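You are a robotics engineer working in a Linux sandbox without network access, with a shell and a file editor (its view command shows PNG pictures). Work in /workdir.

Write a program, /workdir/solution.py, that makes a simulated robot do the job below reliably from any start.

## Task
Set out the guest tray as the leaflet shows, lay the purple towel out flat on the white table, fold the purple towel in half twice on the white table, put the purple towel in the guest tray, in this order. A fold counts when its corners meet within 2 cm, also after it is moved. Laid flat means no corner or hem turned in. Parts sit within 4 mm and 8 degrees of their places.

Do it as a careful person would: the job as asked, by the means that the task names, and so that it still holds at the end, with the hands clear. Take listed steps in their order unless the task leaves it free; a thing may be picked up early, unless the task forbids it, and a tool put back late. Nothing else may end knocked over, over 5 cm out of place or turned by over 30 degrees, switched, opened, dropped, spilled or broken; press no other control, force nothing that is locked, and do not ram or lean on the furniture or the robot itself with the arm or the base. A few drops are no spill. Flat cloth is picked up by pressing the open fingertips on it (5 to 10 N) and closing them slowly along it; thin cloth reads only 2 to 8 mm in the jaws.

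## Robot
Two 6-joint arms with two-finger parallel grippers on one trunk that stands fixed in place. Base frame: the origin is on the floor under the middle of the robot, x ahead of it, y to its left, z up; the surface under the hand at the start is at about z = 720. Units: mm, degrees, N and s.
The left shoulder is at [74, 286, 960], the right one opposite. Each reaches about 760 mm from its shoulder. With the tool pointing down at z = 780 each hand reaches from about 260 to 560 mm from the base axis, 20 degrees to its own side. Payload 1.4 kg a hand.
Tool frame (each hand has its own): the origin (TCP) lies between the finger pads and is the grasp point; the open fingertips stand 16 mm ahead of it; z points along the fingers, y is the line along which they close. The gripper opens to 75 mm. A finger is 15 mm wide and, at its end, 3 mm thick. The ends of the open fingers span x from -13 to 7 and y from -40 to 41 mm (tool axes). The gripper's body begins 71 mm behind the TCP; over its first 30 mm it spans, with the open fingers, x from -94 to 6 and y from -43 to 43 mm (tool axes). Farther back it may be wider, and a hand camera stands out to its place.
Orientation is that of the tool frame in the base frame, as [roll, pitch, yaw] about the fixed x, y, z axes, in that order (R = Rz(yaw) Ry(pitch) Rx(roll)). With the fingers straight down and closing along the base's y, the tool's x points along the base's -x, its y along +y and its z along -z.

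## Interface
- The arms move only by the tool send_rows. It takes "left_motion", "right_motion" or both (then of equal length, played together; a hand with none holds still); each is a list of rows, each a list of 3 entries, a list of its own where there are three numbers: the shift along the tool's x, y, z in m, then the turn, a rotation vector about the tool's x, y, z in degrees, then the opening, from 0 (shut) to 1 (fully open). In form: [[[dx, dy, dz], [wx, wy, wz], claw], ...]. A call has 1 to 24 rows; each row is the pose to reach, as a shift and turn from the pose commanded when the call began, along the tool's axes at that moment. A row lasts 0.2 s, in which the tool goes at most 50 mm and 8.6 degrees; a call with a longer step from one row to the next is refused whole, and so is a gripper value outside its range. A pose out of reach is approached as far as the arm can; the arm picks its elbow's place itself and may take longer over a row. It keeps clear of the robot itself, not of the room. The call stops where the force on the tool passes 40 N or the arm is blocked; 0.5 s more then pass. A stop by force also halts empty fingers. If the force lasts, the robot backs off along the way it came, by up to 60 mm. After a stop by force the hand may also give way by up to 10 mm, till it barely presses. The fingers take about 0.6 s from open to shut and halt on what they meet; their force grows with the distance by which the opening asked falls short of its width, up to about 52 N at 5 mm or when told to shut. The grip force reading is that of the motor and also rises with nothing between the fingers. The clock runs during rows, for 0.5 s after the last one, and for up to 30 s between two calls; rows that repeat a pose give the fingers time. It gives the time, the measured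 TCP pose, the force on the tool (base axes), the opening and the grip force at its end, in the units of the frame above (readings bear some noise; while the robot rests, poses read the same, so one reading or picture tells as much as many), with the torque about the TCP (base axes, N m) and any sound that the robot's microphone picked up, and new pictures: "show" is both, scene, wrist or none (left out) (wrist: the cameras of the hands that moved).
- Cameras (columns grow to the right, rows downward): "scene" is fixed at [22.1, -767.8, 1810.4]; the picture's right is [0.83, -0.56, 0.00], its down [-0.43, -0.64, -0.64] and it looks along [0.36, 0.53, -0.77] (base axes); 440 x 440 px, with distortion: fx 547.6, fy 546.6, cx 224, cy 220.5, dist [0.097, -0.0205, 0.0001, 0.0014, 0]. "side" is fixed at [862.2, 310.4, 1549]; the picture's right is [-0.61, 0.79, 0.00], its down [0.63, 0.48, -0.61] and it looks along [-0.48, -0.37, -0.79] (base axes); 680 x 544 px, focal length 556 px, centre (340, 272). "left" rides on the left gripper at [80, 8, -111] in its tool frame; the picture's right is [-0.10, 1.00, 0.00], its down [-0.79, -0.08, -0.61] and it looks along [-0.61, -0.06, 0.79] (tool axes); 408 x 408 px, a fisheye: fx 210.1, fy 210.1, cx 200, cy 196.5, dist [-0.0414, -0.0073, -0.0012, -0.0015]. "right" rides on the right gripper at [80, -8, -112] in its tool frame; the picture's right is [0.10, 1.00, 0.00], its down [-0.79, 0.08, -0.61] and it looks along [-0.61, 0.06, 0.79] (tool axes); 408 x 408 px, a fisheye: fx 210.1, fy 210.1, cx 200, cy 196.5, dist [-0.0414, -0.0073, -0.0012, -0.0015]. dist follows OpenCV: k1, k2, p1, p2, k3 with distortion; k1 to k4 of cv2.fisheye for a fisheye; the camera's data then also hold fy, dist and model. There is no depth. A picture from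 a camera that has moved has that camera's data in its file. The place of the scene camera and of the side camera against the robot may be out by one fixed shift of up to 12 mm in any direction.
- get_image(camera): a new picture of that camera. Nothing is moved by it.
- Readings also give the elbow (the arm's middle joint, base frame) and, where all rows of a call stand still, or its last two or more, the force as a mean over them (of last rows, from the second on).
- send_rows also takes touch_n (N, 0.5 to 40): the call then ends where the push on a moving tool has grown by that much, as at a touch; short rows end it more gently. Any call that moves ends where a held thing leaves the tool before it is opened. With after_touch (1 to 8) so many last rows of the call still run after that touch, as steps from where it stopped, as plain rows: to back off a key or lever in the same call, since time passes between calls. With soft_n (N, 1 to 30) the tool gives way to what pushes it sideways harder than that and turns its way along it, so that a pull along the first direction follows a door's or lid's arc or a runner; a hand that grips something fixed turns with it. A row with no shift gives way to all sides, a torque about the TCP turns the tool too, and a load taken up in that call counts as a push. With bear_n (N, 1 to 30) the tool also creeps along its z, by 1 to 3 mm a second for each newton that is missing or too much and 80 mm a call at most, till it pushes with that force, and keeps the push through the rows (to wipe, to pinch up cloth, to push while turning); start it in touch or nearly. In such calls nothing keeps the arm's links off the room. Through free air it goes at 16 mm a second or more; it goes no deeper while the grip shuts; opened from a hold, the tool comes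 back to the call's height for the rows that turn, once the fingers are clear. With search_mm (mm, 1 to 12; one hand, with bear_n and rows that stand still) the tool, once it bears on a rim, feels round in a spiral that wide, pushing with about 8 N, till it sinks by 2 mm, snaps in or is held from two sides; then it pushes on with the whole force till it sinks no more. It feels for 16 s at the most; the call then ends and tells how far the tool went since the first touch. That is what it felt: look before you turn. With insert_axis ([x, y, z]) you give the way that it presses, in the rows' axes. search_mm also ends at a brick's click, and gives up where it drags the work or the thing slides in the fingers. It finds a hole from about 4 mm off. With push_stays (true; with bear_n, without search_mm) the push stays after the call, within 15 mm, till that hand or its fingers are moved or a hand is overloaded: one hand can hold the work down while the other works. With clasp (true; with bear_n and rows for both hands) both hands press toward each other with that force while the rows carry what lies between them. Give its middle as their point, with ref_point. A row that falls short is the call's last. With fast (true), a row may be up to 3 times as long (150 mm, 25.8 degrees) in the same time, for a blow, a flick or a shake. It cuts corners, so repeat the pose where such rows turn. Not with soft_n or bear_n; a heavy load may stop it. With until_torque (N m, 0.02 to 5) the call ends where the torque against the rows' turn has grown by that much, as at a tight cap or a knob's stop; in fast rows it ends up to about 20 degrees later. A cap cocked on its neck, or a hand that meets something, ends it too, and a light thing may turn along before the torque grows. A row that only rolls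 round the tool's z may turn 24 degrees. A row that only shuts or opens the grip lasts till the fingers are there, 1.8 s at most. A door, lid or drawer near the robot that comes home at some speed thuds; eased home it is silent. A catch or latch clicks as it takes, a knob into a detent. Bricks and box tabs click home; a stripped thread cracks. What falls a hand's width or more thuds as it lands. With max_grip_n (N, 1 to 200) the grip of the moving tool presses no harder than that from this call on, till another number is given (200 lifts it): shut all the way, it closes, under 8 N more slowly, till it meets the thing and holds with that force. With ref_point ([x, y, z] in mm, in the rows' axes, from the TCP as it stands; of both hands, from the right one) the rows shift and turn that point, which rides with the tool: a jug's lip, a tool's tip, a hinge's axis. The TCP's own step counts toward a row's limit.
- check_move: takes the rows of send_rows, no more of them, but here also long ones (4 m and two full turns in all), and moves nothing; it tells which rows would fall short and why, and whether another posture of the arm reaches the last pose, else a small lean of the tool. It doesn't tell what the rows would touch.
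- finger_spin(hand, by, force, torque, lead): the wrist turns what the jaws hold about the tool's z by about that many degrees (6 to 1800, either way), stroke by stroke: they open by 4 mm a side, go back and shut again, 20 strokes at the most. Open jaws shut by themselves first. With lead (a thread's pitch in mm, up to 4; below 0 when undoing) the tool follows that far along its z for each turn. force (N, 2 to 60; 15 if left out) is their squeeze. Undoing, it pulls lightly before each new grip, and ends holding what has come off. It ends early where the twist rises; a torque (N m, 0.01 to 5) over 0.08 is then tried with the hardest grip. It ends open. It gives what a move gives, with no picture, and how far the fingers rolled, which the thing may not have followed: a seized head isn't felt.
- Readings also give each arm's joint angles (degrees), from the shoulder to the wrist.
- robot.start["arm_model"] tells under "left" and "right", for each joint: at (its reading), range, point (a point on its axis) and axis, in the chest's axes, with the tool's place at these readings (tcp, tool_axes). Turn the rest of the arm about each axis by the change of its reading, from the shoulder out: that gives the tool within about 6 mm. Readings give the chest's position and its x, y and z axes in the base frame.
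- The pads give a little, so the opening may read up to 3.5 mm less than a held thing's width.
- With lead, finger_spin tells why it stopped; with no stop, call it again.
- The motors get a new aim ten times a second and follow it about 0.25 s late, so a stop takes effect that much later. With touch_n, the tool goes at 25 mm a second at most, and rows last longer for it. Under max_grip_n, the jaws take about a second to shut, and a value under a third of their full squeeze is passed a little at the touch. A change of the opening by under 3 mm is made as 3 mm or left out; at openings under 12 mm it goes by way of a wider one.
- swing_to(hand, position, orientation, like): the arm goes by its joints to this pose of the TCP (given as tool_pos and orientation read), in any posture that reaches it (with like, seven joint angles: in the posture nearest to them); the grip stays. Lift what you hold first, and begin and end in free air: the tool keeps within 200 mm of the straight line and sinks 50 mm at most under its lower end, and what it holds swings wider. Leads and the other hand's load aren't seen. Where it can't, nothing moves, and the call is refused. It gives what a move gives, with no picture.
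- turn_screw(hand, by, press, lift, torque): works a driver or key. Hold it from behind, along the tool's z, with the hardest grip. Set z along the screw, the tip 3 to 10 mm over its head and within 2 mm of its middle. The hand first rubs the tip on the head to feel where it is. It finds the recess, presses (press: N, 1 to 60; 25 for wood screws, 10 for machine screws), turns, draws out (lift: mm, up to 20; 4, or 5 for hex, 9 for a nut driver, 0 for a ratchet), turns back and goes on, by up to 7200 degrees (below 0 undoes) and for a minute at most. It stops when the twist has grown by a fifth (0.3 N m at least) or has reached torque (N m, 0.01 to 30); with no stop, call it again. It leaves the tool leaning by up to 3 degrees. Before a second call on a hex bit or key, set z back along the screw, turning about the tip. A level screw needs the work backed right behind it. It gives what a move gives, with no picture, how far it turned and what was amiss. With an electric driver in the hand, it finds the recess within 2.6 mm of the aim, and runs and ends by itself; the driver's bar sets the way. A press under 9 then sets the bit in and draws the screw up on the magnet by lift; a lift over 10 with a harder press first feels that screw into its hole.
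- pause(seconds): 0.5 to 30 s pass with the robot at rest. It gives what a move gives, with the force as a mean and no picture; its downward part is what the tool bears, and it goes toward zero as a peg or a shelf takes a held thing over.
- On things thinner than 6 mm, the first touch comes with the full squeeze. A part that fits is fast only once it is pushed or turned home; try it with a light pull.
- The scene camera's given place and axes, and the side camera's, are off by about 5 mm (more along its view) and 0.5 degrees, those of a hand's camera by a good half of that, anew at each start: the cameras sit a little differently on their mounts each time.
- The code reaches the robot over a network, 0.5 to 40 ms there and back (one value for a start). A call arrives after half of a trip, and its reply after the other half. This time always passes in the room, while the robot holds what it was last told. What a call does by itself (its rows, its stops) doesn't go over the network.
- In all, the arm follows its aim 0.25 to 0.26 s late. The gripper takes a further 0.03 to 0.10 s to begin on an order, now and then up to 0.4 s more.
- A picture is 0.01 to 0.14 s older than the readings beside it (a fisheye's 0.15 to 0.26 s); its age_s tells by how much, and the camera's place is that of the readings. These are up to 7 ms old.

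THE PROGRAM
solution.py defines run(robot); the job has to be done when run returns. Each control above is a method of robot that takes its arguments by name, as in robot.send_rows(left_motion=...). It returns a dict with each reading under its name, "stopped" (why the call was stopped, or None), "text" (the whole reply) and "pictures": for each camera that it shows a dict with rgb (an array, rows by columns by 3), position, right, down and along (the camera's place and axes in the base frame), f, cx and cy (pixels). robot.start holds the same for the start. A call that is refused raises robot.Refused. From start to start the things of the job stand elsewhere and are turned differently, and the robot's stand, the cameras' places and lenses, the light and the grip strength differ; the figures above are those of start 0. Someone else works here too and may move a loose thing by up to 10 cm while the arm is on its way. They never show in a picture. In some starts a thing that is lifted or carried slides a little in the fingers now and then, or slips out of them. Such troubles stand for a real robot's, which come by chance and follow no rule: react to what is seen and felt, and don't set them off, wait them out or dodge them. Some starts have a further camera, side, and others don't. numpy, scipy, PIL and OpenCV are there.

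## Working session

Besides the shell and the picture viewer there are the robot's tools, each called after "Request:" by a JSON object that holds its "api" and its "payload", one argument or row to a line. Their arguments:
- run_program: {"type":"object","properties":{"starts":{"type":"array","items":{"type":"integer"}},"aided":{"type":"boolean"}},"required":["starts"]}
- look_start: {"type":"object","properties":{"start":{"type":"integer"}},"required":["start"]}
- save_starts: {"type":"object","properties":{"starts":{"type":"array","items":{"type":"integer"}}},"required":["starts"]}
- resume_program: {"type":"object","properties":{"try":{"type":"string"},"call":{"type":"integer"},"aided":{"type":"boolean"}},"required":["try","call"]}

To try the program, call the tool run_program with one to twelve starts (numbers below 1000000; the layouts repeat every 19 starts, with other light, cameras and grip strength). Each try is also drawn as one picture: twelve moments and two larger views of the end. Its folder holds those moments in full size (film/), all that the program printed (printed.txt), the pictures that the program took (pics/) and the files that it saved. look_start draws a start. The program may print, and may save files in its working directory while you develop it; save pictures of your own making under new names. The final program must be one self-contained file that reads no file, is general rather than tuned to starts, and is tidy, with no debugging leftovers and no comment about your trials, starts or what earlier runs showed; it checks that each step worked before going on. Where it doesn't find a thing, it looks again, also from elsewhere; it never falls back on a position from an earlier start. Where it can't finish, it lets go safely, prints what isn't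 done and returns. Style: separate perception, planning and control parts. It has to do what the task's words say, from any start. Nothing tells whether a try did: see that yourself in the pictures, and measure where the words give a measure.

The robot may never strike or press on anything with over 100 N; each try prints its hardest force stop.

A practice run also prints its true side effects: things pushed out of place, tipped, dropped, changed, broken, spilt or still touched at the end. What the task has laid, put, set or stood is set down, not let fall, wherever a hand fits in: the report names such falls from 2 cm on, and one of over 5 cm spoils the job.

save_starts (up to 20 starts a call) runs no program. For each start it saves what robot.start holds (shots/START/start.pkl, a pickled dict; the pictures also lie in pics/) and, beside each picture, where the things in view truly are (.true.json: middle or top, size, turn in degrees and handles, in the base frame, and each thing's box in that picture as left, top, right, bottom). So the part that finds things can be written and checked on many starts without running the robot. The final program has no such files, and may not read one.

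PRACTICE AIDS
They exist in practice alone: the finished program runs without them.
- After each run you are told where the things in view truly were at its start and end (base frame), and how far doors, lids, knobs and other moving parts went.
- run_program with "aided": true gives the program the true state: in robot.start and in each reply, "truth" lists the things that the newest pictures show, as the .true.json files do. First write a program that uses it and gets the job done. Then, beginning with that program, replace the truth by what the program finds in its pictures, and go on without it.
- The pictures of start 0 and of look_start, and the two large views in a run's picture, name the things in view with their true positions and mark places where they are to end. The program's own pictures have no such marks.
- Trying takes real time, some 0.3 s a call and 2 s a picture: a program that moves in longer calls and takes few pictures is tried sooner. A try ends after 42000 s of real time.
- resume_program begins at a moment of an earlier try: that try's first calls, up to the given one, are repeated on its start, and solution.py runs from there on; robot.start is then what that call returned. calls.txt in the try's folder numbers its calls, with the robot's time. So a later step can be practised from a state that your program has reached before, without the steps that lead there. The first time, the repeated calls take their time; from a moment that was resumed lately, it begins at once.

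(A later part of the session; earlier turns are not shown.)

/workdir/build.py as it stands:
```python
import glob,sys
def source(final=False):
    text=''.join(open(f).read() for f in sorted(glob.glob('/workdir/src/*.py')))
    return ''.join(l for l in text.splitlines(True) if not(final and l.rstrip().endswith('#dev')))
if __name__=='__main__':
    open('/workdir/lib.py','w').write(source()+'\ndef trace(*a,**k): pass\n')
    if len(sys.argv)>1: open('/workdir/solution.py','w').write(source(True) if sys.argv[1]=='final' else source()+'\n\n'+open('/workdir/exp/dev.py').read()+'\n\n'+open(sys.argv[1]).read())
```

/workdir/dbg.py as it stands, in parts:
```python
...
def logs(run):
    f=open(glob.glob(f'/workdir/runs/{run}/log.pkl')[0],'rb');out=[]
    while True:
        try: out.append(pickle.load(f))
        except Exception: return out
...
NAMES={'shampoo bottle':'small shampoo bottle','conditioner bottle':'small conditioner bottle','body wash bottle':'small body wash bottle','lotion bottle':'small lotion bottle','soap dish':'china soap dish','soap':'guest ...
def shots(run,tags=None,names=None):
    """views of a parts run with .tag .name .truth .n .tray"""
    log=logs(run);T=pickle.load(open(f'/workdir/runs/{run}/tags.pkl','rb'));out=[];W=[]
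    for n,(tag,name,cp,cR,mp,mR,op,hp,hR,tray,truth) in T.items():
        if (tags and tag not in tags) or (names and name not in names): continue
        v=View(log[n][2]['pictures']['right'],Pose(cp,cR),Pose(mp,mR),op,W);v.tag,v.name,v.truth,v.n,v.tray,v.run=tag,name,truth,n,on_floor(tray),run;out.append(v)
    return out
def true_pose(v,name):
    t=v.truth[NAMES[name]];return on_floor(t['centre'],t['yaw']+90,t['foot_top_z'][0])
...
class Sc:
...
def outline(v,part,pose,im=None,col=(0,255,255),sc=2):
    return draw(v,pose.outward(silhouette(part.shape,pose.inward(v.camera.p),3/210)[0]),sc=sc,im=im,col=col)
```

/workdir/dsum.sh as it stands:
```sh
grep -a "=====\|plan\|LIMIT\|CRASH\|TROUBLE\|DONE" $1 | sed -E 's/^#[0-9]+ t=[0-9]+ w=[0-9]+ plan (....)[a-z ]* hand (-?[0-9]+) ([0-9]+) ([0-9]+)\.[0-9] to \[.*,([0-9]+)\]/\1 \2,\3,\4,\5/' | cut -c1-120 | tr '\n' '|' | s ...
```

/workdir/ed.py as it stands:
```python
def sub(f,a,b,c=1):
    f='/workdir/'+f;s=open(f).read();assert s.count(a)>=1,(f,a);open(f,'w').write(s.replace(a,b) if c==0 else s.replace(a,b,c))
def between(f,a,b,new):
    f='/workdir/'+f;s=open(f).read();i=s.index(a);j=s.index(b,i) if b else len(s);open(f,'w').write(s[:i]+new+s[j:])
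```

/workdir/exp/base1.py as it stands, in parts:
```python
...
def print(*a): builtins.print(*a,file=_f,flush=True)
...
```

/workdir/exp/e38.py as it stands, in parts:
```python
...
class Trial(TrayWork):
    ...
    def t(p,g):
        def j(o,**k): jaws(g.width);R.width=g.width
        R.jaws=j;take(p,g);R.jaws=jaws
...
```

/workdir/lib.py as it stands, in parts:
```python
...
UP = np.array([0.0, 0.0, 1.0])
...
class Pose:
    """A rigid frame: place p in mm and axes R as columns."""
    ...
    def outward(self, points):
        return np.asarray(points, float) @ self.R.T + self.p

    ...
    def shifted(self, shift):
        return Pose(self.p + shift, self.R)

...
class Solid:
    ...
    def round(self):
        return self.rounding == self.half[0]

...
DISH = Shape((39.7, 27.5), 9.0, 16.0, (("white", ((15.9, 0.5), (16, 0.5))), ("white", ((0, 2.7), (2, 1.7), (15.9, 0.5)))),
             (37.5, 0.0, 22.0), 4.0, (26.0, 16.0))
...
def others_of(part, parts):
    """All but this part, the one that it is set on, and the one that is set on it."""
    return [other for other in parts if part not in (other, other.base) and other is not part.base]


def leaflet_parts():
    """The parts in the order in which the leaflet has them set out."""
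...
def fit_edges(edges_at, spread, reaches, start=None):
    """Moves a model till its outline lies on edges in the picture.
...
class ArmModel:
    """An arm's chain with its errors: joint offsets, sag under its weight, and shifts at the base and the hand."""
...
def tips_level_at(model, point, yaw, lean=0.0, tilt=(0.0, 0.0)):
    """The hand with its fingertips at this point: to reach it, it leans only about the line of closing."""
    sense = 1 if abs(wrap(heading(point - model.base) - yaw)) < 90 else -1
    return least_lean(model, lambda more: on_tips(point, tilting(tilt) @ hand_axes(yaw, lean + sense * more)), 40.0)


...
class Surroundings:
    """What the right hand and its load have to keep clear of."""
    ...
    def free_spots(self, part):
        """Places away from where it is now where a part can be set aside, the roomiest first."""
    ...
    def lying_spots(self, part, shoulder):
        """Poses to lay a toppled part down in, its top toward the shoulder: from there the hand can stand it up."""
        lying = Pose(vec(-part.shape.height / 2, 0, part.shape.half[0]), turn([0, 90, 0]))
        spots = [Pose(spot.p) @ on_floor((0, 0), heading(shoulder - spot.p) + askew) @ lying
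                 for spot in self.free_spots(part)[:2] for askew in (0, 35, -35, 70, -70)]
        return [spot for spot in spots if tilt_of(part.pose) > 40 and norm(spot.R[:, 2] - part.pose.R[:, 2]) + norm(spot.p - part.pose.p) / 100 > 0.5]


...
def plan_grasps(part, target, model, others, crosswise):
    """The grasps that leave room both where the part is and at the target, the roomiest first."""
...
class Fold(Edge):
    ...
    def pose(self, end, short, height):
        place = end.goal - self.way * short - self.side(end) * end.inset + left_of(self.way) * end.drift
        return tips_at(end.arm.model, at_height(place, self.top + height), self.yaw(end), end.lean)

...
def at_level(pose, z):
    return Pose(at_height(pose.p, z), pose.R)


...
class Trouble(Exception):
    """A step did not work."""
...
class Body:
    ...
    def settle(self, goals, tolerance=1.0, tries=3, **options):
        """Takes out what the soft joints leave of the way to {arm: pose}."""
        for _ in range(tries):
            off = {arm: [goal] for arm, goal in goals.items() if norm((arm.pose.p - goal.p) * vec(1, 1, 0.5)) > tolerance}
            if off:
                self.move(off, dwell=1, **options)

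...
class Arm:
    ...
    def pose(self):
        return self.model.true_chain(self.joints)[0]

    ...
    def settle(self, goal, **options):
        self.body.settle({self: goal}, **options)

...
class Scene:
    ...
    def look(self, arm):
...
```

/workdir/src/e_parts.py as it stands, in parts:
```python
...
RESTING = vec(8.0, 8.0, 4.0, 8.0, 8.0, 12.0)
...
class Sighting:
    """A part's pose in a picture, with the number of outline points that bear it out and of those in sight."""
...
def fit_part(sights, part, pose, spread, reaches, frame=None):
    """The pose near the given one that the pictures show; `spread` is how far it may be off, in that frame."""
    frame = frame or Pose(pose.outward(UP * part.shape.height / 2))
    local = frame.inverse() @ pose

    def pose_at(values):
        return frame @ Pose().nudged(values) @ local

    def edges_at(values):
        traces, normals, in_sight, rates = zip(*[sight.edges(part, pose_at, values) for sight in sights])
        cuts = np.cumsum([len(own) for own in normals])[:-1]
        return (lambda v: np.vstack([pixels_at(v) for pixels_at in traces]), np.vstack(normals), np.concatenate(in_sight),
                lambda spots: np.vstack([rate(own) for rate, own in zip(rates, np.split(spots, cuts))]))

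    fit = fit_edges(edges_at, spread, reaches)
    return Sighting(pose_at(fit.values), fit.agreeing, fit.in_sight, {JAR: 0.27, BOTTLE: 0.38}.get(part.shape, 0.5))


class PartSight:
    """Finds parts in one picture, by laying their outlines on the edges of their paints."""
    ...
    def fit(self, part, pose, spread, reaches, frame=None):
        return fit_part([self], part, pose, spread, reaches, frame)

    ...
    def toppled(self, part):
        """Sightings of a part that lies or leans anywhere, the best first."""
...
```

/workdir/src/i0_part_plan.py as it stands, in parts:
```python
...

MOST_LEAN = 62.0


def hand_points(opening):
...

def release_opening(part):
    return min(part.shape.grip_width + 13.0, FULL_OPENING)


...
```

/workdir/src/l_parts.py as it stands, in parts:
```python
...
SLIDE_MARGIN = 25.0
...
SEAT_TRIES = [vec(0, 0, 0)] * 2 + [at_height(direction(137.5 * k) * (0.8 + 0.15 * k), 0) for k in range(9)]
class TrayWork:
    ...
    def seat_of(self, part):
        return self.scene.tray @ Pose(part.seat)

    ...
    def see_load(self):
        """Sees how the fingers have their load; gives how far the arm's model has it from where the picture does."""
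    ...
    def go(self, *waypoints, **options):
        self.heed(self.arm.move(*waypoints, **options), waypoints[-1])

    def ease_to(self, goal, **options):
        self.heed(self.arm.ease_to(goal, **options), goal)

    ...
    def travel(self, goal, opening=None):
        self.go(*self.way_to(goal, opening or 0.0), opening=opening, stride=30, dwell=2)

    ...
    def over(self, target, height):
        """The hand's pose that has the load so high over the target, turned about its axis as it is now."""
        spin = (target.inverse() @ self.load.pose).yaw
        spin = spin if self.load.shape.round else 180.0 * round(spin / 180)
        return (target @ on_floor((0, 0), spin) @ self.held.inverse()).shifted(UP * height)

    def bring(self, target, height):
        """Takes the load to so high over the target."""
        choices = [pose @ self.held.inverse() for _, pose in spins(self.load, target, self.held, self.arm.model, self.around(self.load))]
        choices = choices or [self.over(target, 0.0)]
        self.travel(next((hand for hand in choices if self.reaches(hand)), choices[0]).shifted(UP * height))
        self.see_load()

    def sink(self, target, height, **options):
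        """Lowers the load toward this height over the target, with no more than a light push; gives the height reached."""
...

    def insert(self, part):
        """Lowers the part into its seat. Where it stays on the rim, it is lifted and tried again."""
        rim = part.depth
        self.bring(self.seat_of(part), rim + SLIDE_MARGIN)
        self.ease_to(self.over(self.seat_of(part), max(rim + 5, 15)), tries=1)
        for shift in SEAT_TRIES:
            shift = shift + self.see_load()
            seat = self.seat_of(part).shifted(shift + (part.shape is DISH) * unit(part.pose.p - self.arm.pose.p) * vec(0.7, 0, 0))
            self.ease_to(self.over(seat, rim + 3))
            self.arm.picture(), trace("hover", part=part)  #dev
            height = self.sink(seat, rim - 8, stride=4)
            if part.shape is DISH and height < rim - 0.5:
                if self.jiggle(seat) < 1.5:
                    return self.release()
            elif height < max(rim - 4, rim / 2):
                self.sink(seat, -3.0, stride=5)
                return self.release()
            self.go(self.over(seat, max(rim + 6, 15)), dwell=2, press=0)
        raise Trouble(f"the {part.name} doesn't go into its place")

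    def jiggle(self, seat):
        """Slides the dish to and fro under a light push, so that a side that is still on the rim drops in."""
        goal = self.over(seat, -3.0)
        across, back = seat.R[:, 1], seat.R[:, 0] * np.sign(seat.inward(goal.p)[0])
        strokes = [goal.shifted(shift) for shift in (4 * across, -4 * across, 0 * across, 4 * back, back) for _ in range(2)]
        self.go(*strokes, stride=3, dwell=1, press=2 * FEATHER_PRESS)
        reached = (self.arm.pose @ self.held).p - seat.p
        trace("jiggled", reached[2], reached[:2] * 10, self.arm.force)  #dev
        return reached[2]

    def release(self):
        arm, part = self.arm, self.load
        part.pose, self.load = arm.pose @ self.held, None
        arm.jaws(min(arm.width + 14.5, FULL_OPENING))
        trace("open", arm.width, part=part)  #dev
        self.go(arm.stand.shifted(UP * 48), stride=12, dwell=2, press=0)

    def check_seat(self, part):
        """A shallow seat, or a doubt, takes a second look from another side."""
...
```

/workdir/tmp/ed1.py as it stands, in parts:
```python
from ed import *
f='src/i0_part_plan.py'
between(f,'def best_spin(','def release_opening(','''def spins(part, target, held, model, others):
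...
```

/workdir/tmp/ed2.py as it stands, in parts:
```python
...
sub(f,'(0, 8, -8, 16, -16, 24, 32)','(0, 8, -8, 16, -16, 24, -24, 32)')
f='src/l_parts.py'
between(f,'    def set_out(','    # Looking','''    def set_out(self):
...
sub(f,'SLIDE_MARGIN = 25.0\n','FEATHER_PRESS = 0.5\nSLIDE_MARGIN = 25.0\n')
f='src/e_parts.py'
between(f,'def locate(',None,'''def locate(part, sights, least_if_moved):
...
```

```bash
cd /workdir && python - <<'E'
from ed import *
between('src/l_parts.py','    def insert(self, part):','    def release(self):','''    def insert(self, part):
        """Lowers the part into its seat. Where it stays on the rim, it is lifted and tried again."""
        rim = part.depth
        self.bring(self.seat_of(part), rim + SLIDE_MARGIN)
        self.ease_to(self.over(self.seat_of(part), max(rim + 5, 15)), tries=1)
        for shift in SEAT_TRIES:
            seat = self.seat_of(part).shifted(shift + self.see_load())
            self.ease_to(self.over(seat, rim + 3))
            if part.shape is DISH:
                return self.set_dish(seat)
            if self.sink(seat, rim - 8, stride=4) < max(rim - 4, rim / 2):
                self.sink(seat, -3.0, stride=5)
                return self.release()
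            self.go(self.over(seat, max(rim + 6, 15)), dwell=2, press=0)
        raise Trouble(f"the {part.name} doesn't go into its place")

    def set_dish(self, seat):
        """The dish gives way in the fingers, so the hand can't feel a rim under it. It is let go and then eased in."""
        arm, dish = self.arm, self.load
        self.sink(seat, 1.0, stride=4)
        self.go(at_level(arm.stand, arm.pose.p[2] + 0.7), rows=2, dwell=1, press=0)
        self.release()
        self.ease_in(dish)

    def ease_in(self, dish):
        """Two fingertips inside the dish push it to all four sides: where it is still on its frame, it drops in."""
        seat = self.seat_of(dish)
        over, inside, *strokes = easing_strokes(self.arm.model, seat)
        self.travel(over, opening=EASING_OPENING)
        self.scene.look(self.arm)
        self.go(inside, stride=8, dwell=1)
        self.arm.settle(inside, tries=1)
        for stroke in strokes:
            self.go(stroke, stride=4, dwell=1)
        self.go(inside.shifted(UP * 50), stride=12, dwell=2)
        dish.pose = seat

''')
sub('src/i0_part_plan.py','''def release_opening(part):''','''def easing_strokes(model, seat):
    """Hand poses over the dish, in it, and pushing it a little beyond its seat to each side; the fingers' backs slope."""
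    places = [(0, 0, 45)] + [(x, y, 10.5) for x, y in ((0, 0), (21, 0), (-21, 0), (0, 0), (0, -25), (0, 23), (0, 0))]
    return [tips_level_at(model, seat.outward(place), seat.yaw - 90) for place in places]


def release_opening(part):''')
sub('src/i0_part_plan.py','MOST_LEAN = 62.0\n','MOST_LEAN = 62.0\nEASING_OPENING = 36.0\n')
E
grep -v "ease\|  seat" runs/043_start6/out.txt | sed -n '/TRIAL/,$p' | cut -c1-150 | head -24; grep -B8 "no room" runs/043_start8/out.txt runs/044_start5/out.txt | cut -c1-220 | grep -v ease; ls runs/031_start0; grep -il "fell\|dropped" runs/0*/*.txt runs/0*/*.json 2>/dev/null | grep -v out.txt | head
```

```text
TRIAL ('A', 5, 3, 5, 0) hand 1.0 H(-2 1 11 t5 y89|-2.6 -0.4 12.8 f0,0) D(-3 1 6 t5 y-90|-3.0 -0.9 7.4 f0,7) H(-1 2 11 t5 y89|-1.6 0.4 11.9 f0,0) D(-4 
#55 t=89 w=328 plan soap dish hand 89 0 26.0 to [291,-276,734] 0 0
#57 t=92 w=334   watch soap dish [2,4,2] | err [0,0,0] seat [1,2,0] tilt 5
#59 t=94 w=341   lost soap dish 86 181
#59 t=94 w=343   watch soap dish [-9,32,-32] | err [-1,4,-3] seat [1,2,0] tilt 5
#60 t=94 w=350 plan soap dish hand 89 0 26.0 to [291,-276,734] 0 0
#62 t=98 w=356   lost soap dish 68 154
TROUBLE the soap dish isn't where it was
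#68 t=111 w=395   locate shampoo bottle as_before 68 [419,-411,728]
#68 t=111 w=396   locate conditioner bottle as_before 51 [481,-365,728]
#68 t=111 w=396   locate body wash bottle as_before 54 [481,-436,728]
#68 t=111 w=396   locate lotion bottle as_before 63 [415,-365,728]
#68 t=111 w=396   locate soap as_before 43 [239,-446,728]
#68 t=111 w=396   locate lid as_before 42 [227,-370,728]
#68 t=111 w=397   locate soap dish as_before 22 [291,-274,734]
#68 t=111 w=397   locate jar as_before 27 [352,-470,728]
#69 t=111 w=402 plan soap dish hand 90 0 26.0 to [291,-276,734] 0 0
#72 t=121 w=422   lost soap dish 71 147
TROUBLE the soap dish isn't where it was
#78 t=134 w=454   locate shampoo bottle as_before 68 [419,-411,728]
#78 t=134 w=455   locate conditioner bottle as_before 51 [481,-365,728]
#78 t=134 w=455   locate body wash bottle as_before 53 [481,-436,728]
#78 t=134 w=455   locate lotion bottle as_before 66 [415,-365,728]
#78 t=134 w=456   locate soap as_before 51 [239,-446,728]
runs/043_start8/out.txt-#143 t=199 w=712 down 0.5 [-10,-7] [0,0,4]
runs/043_start8/out.txt-TRIAL ('A', 5, 3, 5, 0) hand 1.0 H(-3 0 10 t5 y-90|-3.6 -0.1 10.8 f-1,-0) D(-3 0 4 t5 y-90|-3.4 -0.6 3.9 f-0,4) P(-2 0 5 t7 y-90|-1.7 -1.2 5.4 f-2,2) U(-2 0 5 t7 y-90|-1.0 -1.4 6.1 f-1,1) O(-2 0 3
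runs/043_start8/out.txt-#149 t=204 w=736 plan soap dish hand 90 0 26.0 to [291,-276,734] 0 0
runs/043_start8/out.txt-#151 t=207 w=741   watch soap dish [-2,-3,2] | err [0,0,0] seat [-2,0,0] tilt 4
runs/043_start8/out.txt-#153 t=209 w=747   watch soap dish [-25,89,-69] | err [-1,7,-7] seat [-2,0,0] tilt 4
runs/043_start8/out.txt-#153 t=209 w=747 plan doubtful soap dish 0
runs/043_start8/out.txt:TROUBLE the fingers have no room at the soap dish
--
runs/044_start5/out.txt-#42 t=71 w=345 down 4.4 [-5,3] [-1,0,7]
runs/044_start5/out.txt-#43 t=72 w=351 open 17.4 | err [-1,0,0] seat [2,2,0] tilt 7
runs/044_start5/out.txt-TRIAL (6.5, 12) O(3,3,5 t0 y0 f1) X(6,3,5 t0 y0 f2) x(-1,2,3 t5 y0 f2) Y(-1,5,3 t6 y0 f2) y(-1,2,3 t5 y0 f2) E(-1,2,3 t5 y0 f1) tray [0. 0. 0.] -90.0
runs/044_start5/out.txt-#57 t=91 w=436 plan soap dish hand -90 0 26.0 to [291,-326,734] 0 0
runs/044_start5/out.txt-#59 t=94 w=444   watch soap dish [4,7,7] | err [0,0,1] seat [-1,2,0] tilt 5
runs/044_start5/out.txt-#61 t=96 w=452   watch soap dish [1,-27,-51] | err [1,-1,-4] seat [-1,2,0] tilt 5
runs/044_start5/out.txt-#61 t=96 w=453 plan doubtful soap dish 0
runs/044_start5/out.txt:TROUBLE the fingers have no room at the soap dish
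calls.txt
film.png
out.txt
printed.txt
solution.py
tags.pkl
runs/030_start0/printed.txt
runs/030_start1/printed.txt
runs/030_start10/printed.txt
runs/030_start12/printed.txt
runs/030_start14/printed.txt
runs/030_start15/printed.txt
runs/030_start18/printed.txt
runs/030_start4/printed.txt
runs/030_start6/printed.txt
runs/030_start8/printed.txt
```

```bash
cd /workdir && for d in runs/031_start*; do echo "== $d $(tail -1 $d/out.txt | cut -c1-150)"; grep -E "TROUBLE|FOUND" $d/out.txt | sed -E 's/ t=[0-9]+ w=[0-9]+//; s/ bottle//g; s/TROUBLE //; s/\(array//' | grep -v "doesn't sit" | cut -c1-110 | awk '!s[$2$3$4$5$6$7$8]++' | head -9; done
```

```text
== runs/031_start0 #440 t=643 w=2052 DONE
#28 DROPPED shampoo at 13/15
#34 FOUND shampoo [425.0, -239.0, 756.0] tilt 106 ([-0.1,  0.2, -0.7]), 109)
#122 DROPPED body wash at 15/22
#128 FOUND body wash [441.0, -329.0, 743.0] tilt 90 ([ 0.1, -0.2, -0.8]), 92)
#221 DROPPED soap dish at 6/11
#261 FOUND soap dish [336.0, -226.0, 745.0] tilt 4 ([-0.3, -2.1,  2.8]), 5)
#327 FOUND soap dish [338.0, -226.0, 745.0] tilt 4 ([ 0.2, -1.4,  2.9]), 5)
== runs/031_start1 CRASH line 2347, in run line 2410, in experiment line 2387, in parts_experiment line 1780, in set_out soap, jar, lid 
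#55 DROPPED conditioner at 6/12
#73 the conditioner has slipped out of the fingers
#79 FOUND conditioner [428.0, -297.0, 755.0] tilt 73 ([ 0.7,  0.4, -1. ]), 73)
#190 the conditioner doesn't go into its place
#273 DROPPED lotion at 17/33
#279 FOUND lotion [355.0, -201.0, 749.0] tilt 90 ([-0.6, -1.9,  0.4]), 93)
#359 DROPPED soap dish at 9/11
#365 FOUND soap dish [306.0, -274.0, 753.0] tilt 46 ([-0.2, -4.2,  1.9]), 135)
#385 the fingers have no room at the soap dish
== runs/031_start10 CRASH line 2347, in run line 2410, in experiment line 2387, in parts_experiment line 1780, in set_out jar, lid 
#28 DROPPED shampoo at 12/15
#34 FOUND shampoo [442.0, -300.0, 763.0] tilt 88 ([ 1.6,  1.3, -1.5]), 88)
#102 DROPPED body wash at 17/17
#193 FOUND soap dish [289.0, -326.0, 745.0] tilt 4 ([ 0.3, -1.3,  3.5]), 5)
#260 FOUND soap dish [294.0, -326.0, 745.0] tilt 4 ([-0.7, -1.6,  3.8]), 4)
#302 FOUND soap dish [289.0, -325.0, 745.0] tilt 4 ([-0.3, -1.4,  4. ]), 6)
#393 DROPPED soap at 4/14
== runs/031_start12 #433 t=655 w=2092 DONE
#27 DROPPED shampoo at 16/25
#33 FOUND shampoo [460.0, -380.0, 743.0] tilt 90 ([ 0.4, -1.3, -1.2]), 94)
#33 FOUND lotion [396.0, -420.0, 744.0] tilt 90 ([-0.3, -0.7, -1.1]), 93)
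#49 DROPPED body wash at 4/13
#55 FOUND body wash [421.0, -435.0, 756.0] tilt 71 ([-0.1, -1.4, -1.5]), 71)
#55 FOUND lotion [385.0, -415.0, 743.0] tilt 90 ([-1. , -0.4, -0.1]), 92)
#241 FOUND conditioner [391.0, -201.0, 770.0] tilt 78 ([0.4, 0.8, 0.4]), 77)
#241 FOUND soap dish [288.0, -276.0, 745.0] tilt 4 ([ 0.4, -1.2,  3. ]), 5)
#332 DROPPED jar at 14/14
== runs/031_start14 #396 t=570 w=1990 DONE
#28 DROPPED shampoo at 5/28
#94 DROPPED body wash at 15/17
#177 FOUND soap dish [289.0, -275.0, 745.0] tilt 4 ([ 0.2, -2.1,  3.9]), 3)
#209 FOUND soap dish [286.0, -276.0, 745.0] tilt 4 ([ 1.4, -2.4,  3.8]), 4)
#241 FOUND soap dish [289.0, -275.0, 744.0] tilt 4 ([ 1.4, -2.3,  4.5]), 3)
#339 the fingers met something at the lid
#361 DROPPED lid at 8/12
== runs/031_start15 CRASH line 2347, in run line 2410, in experiment line 2387, in parts_experiment line 1780, in set_out <run_path>.Trouble: these aren't in their places
#57 DROPPED conditioner at 21/22
#126 DROPPED lotion at 17/24
#248 DROPPED lid at 9/12
#254 FOUND lid [353.0, -386.0, 745.0] tilt 29 ([ 0.6, -2. , -8. ]), 0)
#257 the lid isn't where it was
== runs/031_start18 CRASH line 2347, in run line 2410, in experiment line 2387, in parts_experiment line 1780, in set_out lotion bottle, soap dish, soap, jar, lid 
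#29 DROPPED shampoo at 17/19
#35 FOUND shampoo [471.0, -132.0, 766.0] tilt 79 ([ 1.8,  1.9, -1.9]), 79)
#124 DROPPED body wash at 14/34
#130 FOUND body wash [535.0, -286.0, 736.0] tilt 90 ([ 2.7, -0.5, -4.5]), 90)
#130 the fingers have no room at the body wash
== runs/031_start2 #290 t=448 w=1438 DONE
#27 DROPPED shampoo at 18/21
#90 DROPPED body wash at 5/17
#148 the soap dish isn't where it was
#199 DROPPED soap at 2/14
== runs/031_start3 #391 t=552 w=1893 DONE
#53 DROPPED conditioner at 15/18
#59 FOUND conditioner [438.0, -385.0, 760.0] tilt 74 ([-0.5, -0.1,  1.6]), 77)
#168 DROPPED lotion at 2/19
#227 FOUND soap dish [293.0, -375.0, 744.0] tilt 4 ([ 0. , -1.9,  3.9]), 3)
#259 FOUND soap dish [288.0, -376.0, 745.0] tilt 4 ([ 0.5, -1.4,  3.3]), 4)
#300 DROPPED soap at 3/14
== runs/031_start4 CRASH line 2347, in run line 2410, in experiment line 2387, in parts_experiment line 1780, in set_out lotion bottle, soap dish, soap, jar, lid 
#28 DROPPED shampoo at 11/14
#34 FOUND shampoo [374.0, -270.0, 757.0] tilt 107 ([ 0.3,  0.6, -1.2]), 109)
#122 DROPPED body wash at 30/31
#128 FOUND body wash [382.0, -49.0, 749.0] tilt 90 ([  3.9,  16.6, -11. ]), 88)
#128 the fingers have no room at the body wash
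== runs/031_start6 CRASH line 2347, in run line 2410, in experiment line 2387, in parts_experiment line 1780, in set_out soap, jar, lid 
#27 DROPPED shampoo at 15/33
#33 FOUND shampoo [481.0, -333.0, 744.0] tilt 90 ([ 1.1, -0.8, -2.4]), 95)
#279 the body wash has slipped out of the fingers
#285 FOUND body wash [423.0, -411.0, 744.0] tilt 90 ([ 0.5, -0.8, -1.2]), 89)
#372 FOUND soap dish [287.0, -275.0, 745.0] tilt 4 ([ 0.4, -1.9,  2.8]), 3)
#385 the soap dish has slipped out of the fingers
#391 FOUND soap dish [315.0, -277.0, 747.0] tilt 0 ([ 0.8,  0.9, -5. ]), 0)
#399 the fingers met something at the soap dish
#405 FOUND soap dish [314.0, -277.0, 747.0] tilt 0 ([ 1. ,  0.8, -5. ]), 0)
== runs/031_start8 #402 t=613 w=1917 DONE
#29 DROPPED shampoo at 11/15
#35 FOUND shampoo [452.0, -384.0, 744.0] tilt 90 ([-0.2, -1.1,  1.1]), 91)
#35 FOUND lotion [393.0, -417.0, 744.0] tilt 90 ([ 0.1, -1.4, -0.4]), 93)
#154 DROPPED body wash at 6/16
#206 a move of the right hand ended early (stopped in row 5 (right hand): the arm was blocked; the commanded p
#257 DROPPED soap dish at 3/11
#293 FOUND soap dish [289.0, -275.0, 745.0] tilt 4 ([ 0.2, -2.3,  2.6]), 4)
```

```bash
cd /workdir && grep -H "left the tool" runs/02[6-9]*/out.txt runs/03[01]*/out.txt runs/04[234]*/out.txt | sed -E 's/runs.//; s/.out.txt:/ /; s/stopped in//; s/\(right hand\).*//' | cut -c1-70; for r in 026 027 028 030 031; do echo $r $(ls -d runs/${r}_* | sed 's/.*start//' | tr '\n' ' '); done; for r in 027 028 030 031; do grep -H -A9 "slipped out" runs/${r}_*/out.txt | grep -E "slipped|FOUND" | sed -E 's/runs.//; s/.out.txt./ /; s/ t=[0-9]+ w=[0-9]+//' | cut -c1-130; done
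```

```text
026_start1    #29 t=45.0  row 4 
026_start15    #170 t=181.4  row 3 
027_start1    #145 t=259.4  row 4 
027_start1 #145 t=259 w=963 TROUBLE a move of the right hand ended ear
027_start1    #294 t=537.6  row 4 
027_start1 #294 t=538 w=2249 TROUBLE a move of the right hand ended ea
027_start15    #135 t=223.8  row 1 
027_start15 #135 t=224 w=835 TROUBLE a move of the right hand ended ea
027_start18    #68 t=126.9  row 6 
027_start18 #68 t=127 w=393 TROUBLE a move of the right hand ended ear
028_start11    #111 t=161.4  row 21 
028_start17    #55 t=86.6  row 4 
028_start6    #90 t=127.7  row 5 
028_start7    #229 t=326.7  row 9 
030_start15    #276 t=390.1  row 1 
030_start15    #457 t=662.5  row 3 
031_start1    #73 t=122.6  row 5 
031_start6    #279 t=319.0  row 5 
031_start6    #385 t=472.4  row 4 
042_start6    #135 t=189.9  row 3 
026 0 1 11 14 15 17 3 7 8 9
027 0 1 14 15 18 3 4 7 8 9
028 10 11 12 13 16 17 2 3 5 6 7 8
030 0 1 10 12 14 15 18 4 6 8
031 0 1 10 12 14 15 18 2 3 4 6 8
028_start11 #111 TROUBLE the lotion bottle has slipped out of the fingers
028_start17 #55 TROUBLE the conditioner bottle has slipped out of the fingers
028_start6 #90 TROUBLE the body wash bottle has slipped out of the fingers
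028_start7 #229 TROUBLE the lid has slipped out of the fingers
030_start15 #276 TROUBLE the conditioner bottle has slipped out of the fingers
030_start15 #457 TROUBLE the soap dish has slipped out of the fingers
031_start1 #73 TROUBLE the conditioner bottle has slipped out of the fingers
031_start6 #279 TROUBLE the body wash bottle has slipped out of the fingers
031_start6 #385 TROUBLE the soap dish has slipped out of the fingers
```

```bash
cd /workdir && ls -la runs/031_start{1,4,6,15,18}/ | grep -v "^total" | awk '{print $5,$9}' | tr '\n' ' '; echo; ls runs/030_start*/log.pkl runs/031_start*/log.pkl runs/028_start*/log.pkl 2>/dev/null | tr '\n' ' '; grep -A14 "FOUND body wash" runs/031_start18/out.txt | cut -c1-140 | head -20; grep -B12 -A3 "FOUND body wash" runs/031_start4/out.txt | cut -c1-140 | head -18
```

```text
  4096 . 12288 .. 1 .t 8639 calls.txt 1050566 film.png 21546 out.txt 461 printed.txt 120344 solution.py 193473 tags.pkl     4096 . 12288 .. 1 .t 6494 calls.txt 1197679 film.png 16333 out.txt 362 printed.txt 120344 solution.py 172564 tags.pkl     4096 . 12288 .. 1 .t 3414 calls.txt 1151961 film.png 24311346 log.pkl 11095 out.txt 500 printed.txt 120344 solution.py 86441 tags.pkl     4096 . 12288 .. 1 .t 3362 calls.txt 1151164 film.png 25300439 log.pkl 11261 out.txt 500 printed.txt 120344 solution.py 89057 tags.pkl     4096 . 12288 .. 1 .t 9538 calls.txt 1150741 film.png 40050 out.txt 450 printed.txt 120344 solution.py 180578 tags.pkl 
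runs/028_start10/log.pkl runs/028_start11/log.pkl runs/028_start13/log.pkl runs/028_start16/log.pkl runs/028_start2/log.pkl runs/028_start3/log.pkl runs/028_start5/log.pkl runs/028_start8/log.pkl runs/030_start0/log.pkl runs/030_start1/log.pkl runs/030_start4/log.pkl runs/030_start6/log.pkl runs/031_start18/log.pkl runs/031_start4/log.pkl #130 t=219 w=708 FOUND body wash bottle [535.0, -286.0, 736.0] tilt 90 (array([ 2.7, -0.5, -4.5]), 90)
#130 t=219 w=719 plan doubtful body wash bottle 0
#130 t=219 w=719 TROUBLE the fingers have no room at the body wash bottle
#136 t=242 w=776   locate shampoo bottle as_before 43 [452,-122,734]
#136 t=242 w=776   seat shampoo bottle [8,12,0] 0.0 0
#136 t=242 w=776   locate conditioner bottle as_before 61 [387,-123,734]
#136 t=242 w=776   seat conditioner bottle [-4,3,0] 0.0 2
#136 t=242 w=776   locate body wash bottle as_before 41 [539,-329,731]
#136 t=242 w=777   locate lotion bottle as_before 66 [415,-265,728]
#136 t=242 w=777   locate soap as_before 52 [272,-354,728]
#136 t=242 w=777   locate lid as_before 50 [227,-270,728]
#136 t=242 w=777   locate soap dish as_before 73 [325,-273,728]
#136 t=242 w=777   locate jar as_before 69 [337,-353,728]
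#136 t=242 w=777 FOUND body wash bottle [535.0, -286.0, 736.0] tilt 90 (array([ 3.2, -0.6, -5.2]), 90)
#136 t=242 w=787 plan doubtful body wash bottle 0
#136 t=242 w=787 TROUBLE the fingers have no room at the body wash bottle
#142 t=262 w=840   locate shampoo bottle as_before 38 [452,-122,734]
#142 t=262 w=840   seat shampoo bottle [7,10,0] 0.0 0
#142 t=262 w=841   locate conditioner bottle as_before 60 [387,-123,734]
#142 t=262 w=841   seat conditioner bottle [-4,3,0] 0.0 2
#128 t=210 w=775   locate shampoo bottle as_before 35 [452,-223,734]
#128 t=210 w=775   seat shampoo bottle [14,6,0] 0.0 -2
#128 t=210 w=775   locate conditioner bottle as_before 64 [387,-223,734]
#128 t=210 w=775   seat conditioner bottle [2,9,0] 0.0 -1
#128 t=210 w=775   locate body wash bottle as_before 12 None
#128 t=210 w=775   locate body wash bottle standing 12 None
#128 t=210 w=776   locate body wash bottle toppled 31 [420,-58,737]
#128 t=210 w=776   locate lotion bottle as_before 60 [416,-365,728]
#128 t=210 w=776   locate soap as_before 51 [239,-446,728]
#128 t=210 w=776   locate lid as_before 48 [227,-370,728]
#128 t=210 w=777   locate soap dish as_before 76 [325,-374,728]
#128 t=210 w=777   locate jar as_before 61 [337,-454,728]
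#128 t=210 w=777 FOUND body wash bottle [382.0, -49.0, 749.0] tilt 90 (array([  3.9,  16.6, -11. ]), 88)
#128 t=210 w=782 plan doubtful body wash bottle 0
#128 t=210 w=782 TROUBLE the fingers have no room at the body wash bottle
#134 t=228 w=835   locate shampoo bottle as_before 32 [452,-223,734]
#134 t=228 w=835   seat shampoo bottle [11,5,0] 0.0 -1
#134 t=228 w=835   locate conditioner bottle as_before 61 [387,-223,734]
```

```bash
cd /workdir && python - <<'E'
from ed import *
sub('src/e_parts.py','''    fit = fit_edges(edges_at, spread, reaches)
    return Sighting(pose_at(fit.values), fit.agreeing''','''    fit = fit_edges(edges_at, spread, reaches)
    return Sighting(pose_at(fit.values), fit.agreeing''')
E
python build.py >/dev/null; cat > t109.py <<'E'
from dbg import *
import sys,time
for run,n in(('031_start4',128),('031_start18',130)):
    V=[v for v in shots(run) if n-5<=v.n<=n];sc=Sc(V[-1]);parts=leaflet_parts();log=logs(run)
    for p in parts:
        if p.name!='body wash bottle': p.pose=true_pose(V[-1],p.name)
    part=parts[2];t=V[-1].truth[NAMES[part.name]];print(run,[(v.n,v.camera.p) for v in V],{k:t[k] for k in t if k not in('box','name')})
    S=[PartSight(v,sc,parts) for v in V];ims=[]
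    for s in S:
        f=s.toppled(part)[:1]
        if f: g=fit_part(S,part,f[0].pose,RESTING,(5,3,2,2));print(round(f[0].merit),f[0].pose.outward(UP*42.5)-t['centre'],round(g.merit),g.pose.outward(UP*42.5)-t['centre'],g.pose.R[:,2]);best=g.pose
    for v in V: ims.append(outline(v,part,best,sc=1))
    cv2.imwrite(f'tmp/a{n}.png',np.hstack(ims))
    model=ArmModel(log[0][2],'right');part.pose=Pose(best.p+t['centre']-best.outward(UP*42.5),best.R)
    around=Surroundings(sc,others_of(part,parts))
    for tg in [sc.tray@Pose(part.seat)]+around.free_spots(part)+around.lying_spots(part,model.base): print(len(plan_grasps(part,tg,model,around,True)),end=' ')
    print()
cv2.imwrite('tmp/a.png',np.vstack([cv2.imread('tmp/a128.png'),cv2.imread('tmp/a130.png')]))
E
python t109.py
```

```text
031_start4 [(126, array([ 270.8, -424.1, 1075.3])), (128, array([ 327. , -331.3, 1061.1]))] {'centre': [382.0, -49.0, 749.0], 'size': [31.0, 31.0, 85.0], 'yaw': -128.0, 'tilt': 90, 'foot_top_z': [731.0, 767.0]}
31 [  3.8  16.3 -10.6] 30 [  3.9  16.9 -11.1] [-0.8  0.6  0. ]
5 6 3 6 8 16 8 34 32 15 17 19 25 28 
031_start18 [(128, array([ 278.8, -326.5, 1069.7])), (130, array([ 323. , -233.9, 1053. ]))] {'centre': [535.0, -286.0, 736.0], 'size': [31.0, 31.0, 85.0], 'yaw': 2.0, 'tilt': 90, 'foot_top_z': [720.0, 751.0]}
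9 [-4.7 -3.  11.3] 34 [-3.4 -1.1  4.6] [ 0.1  1.  -0.1]
46 [ 3.5 -0.8 -6.1] 51 [ 3.1 -0.6 -5. ] [-0.  1. -0.]
0 0 0 0 0 0 0 0 0 0 0 0 0 0 
```

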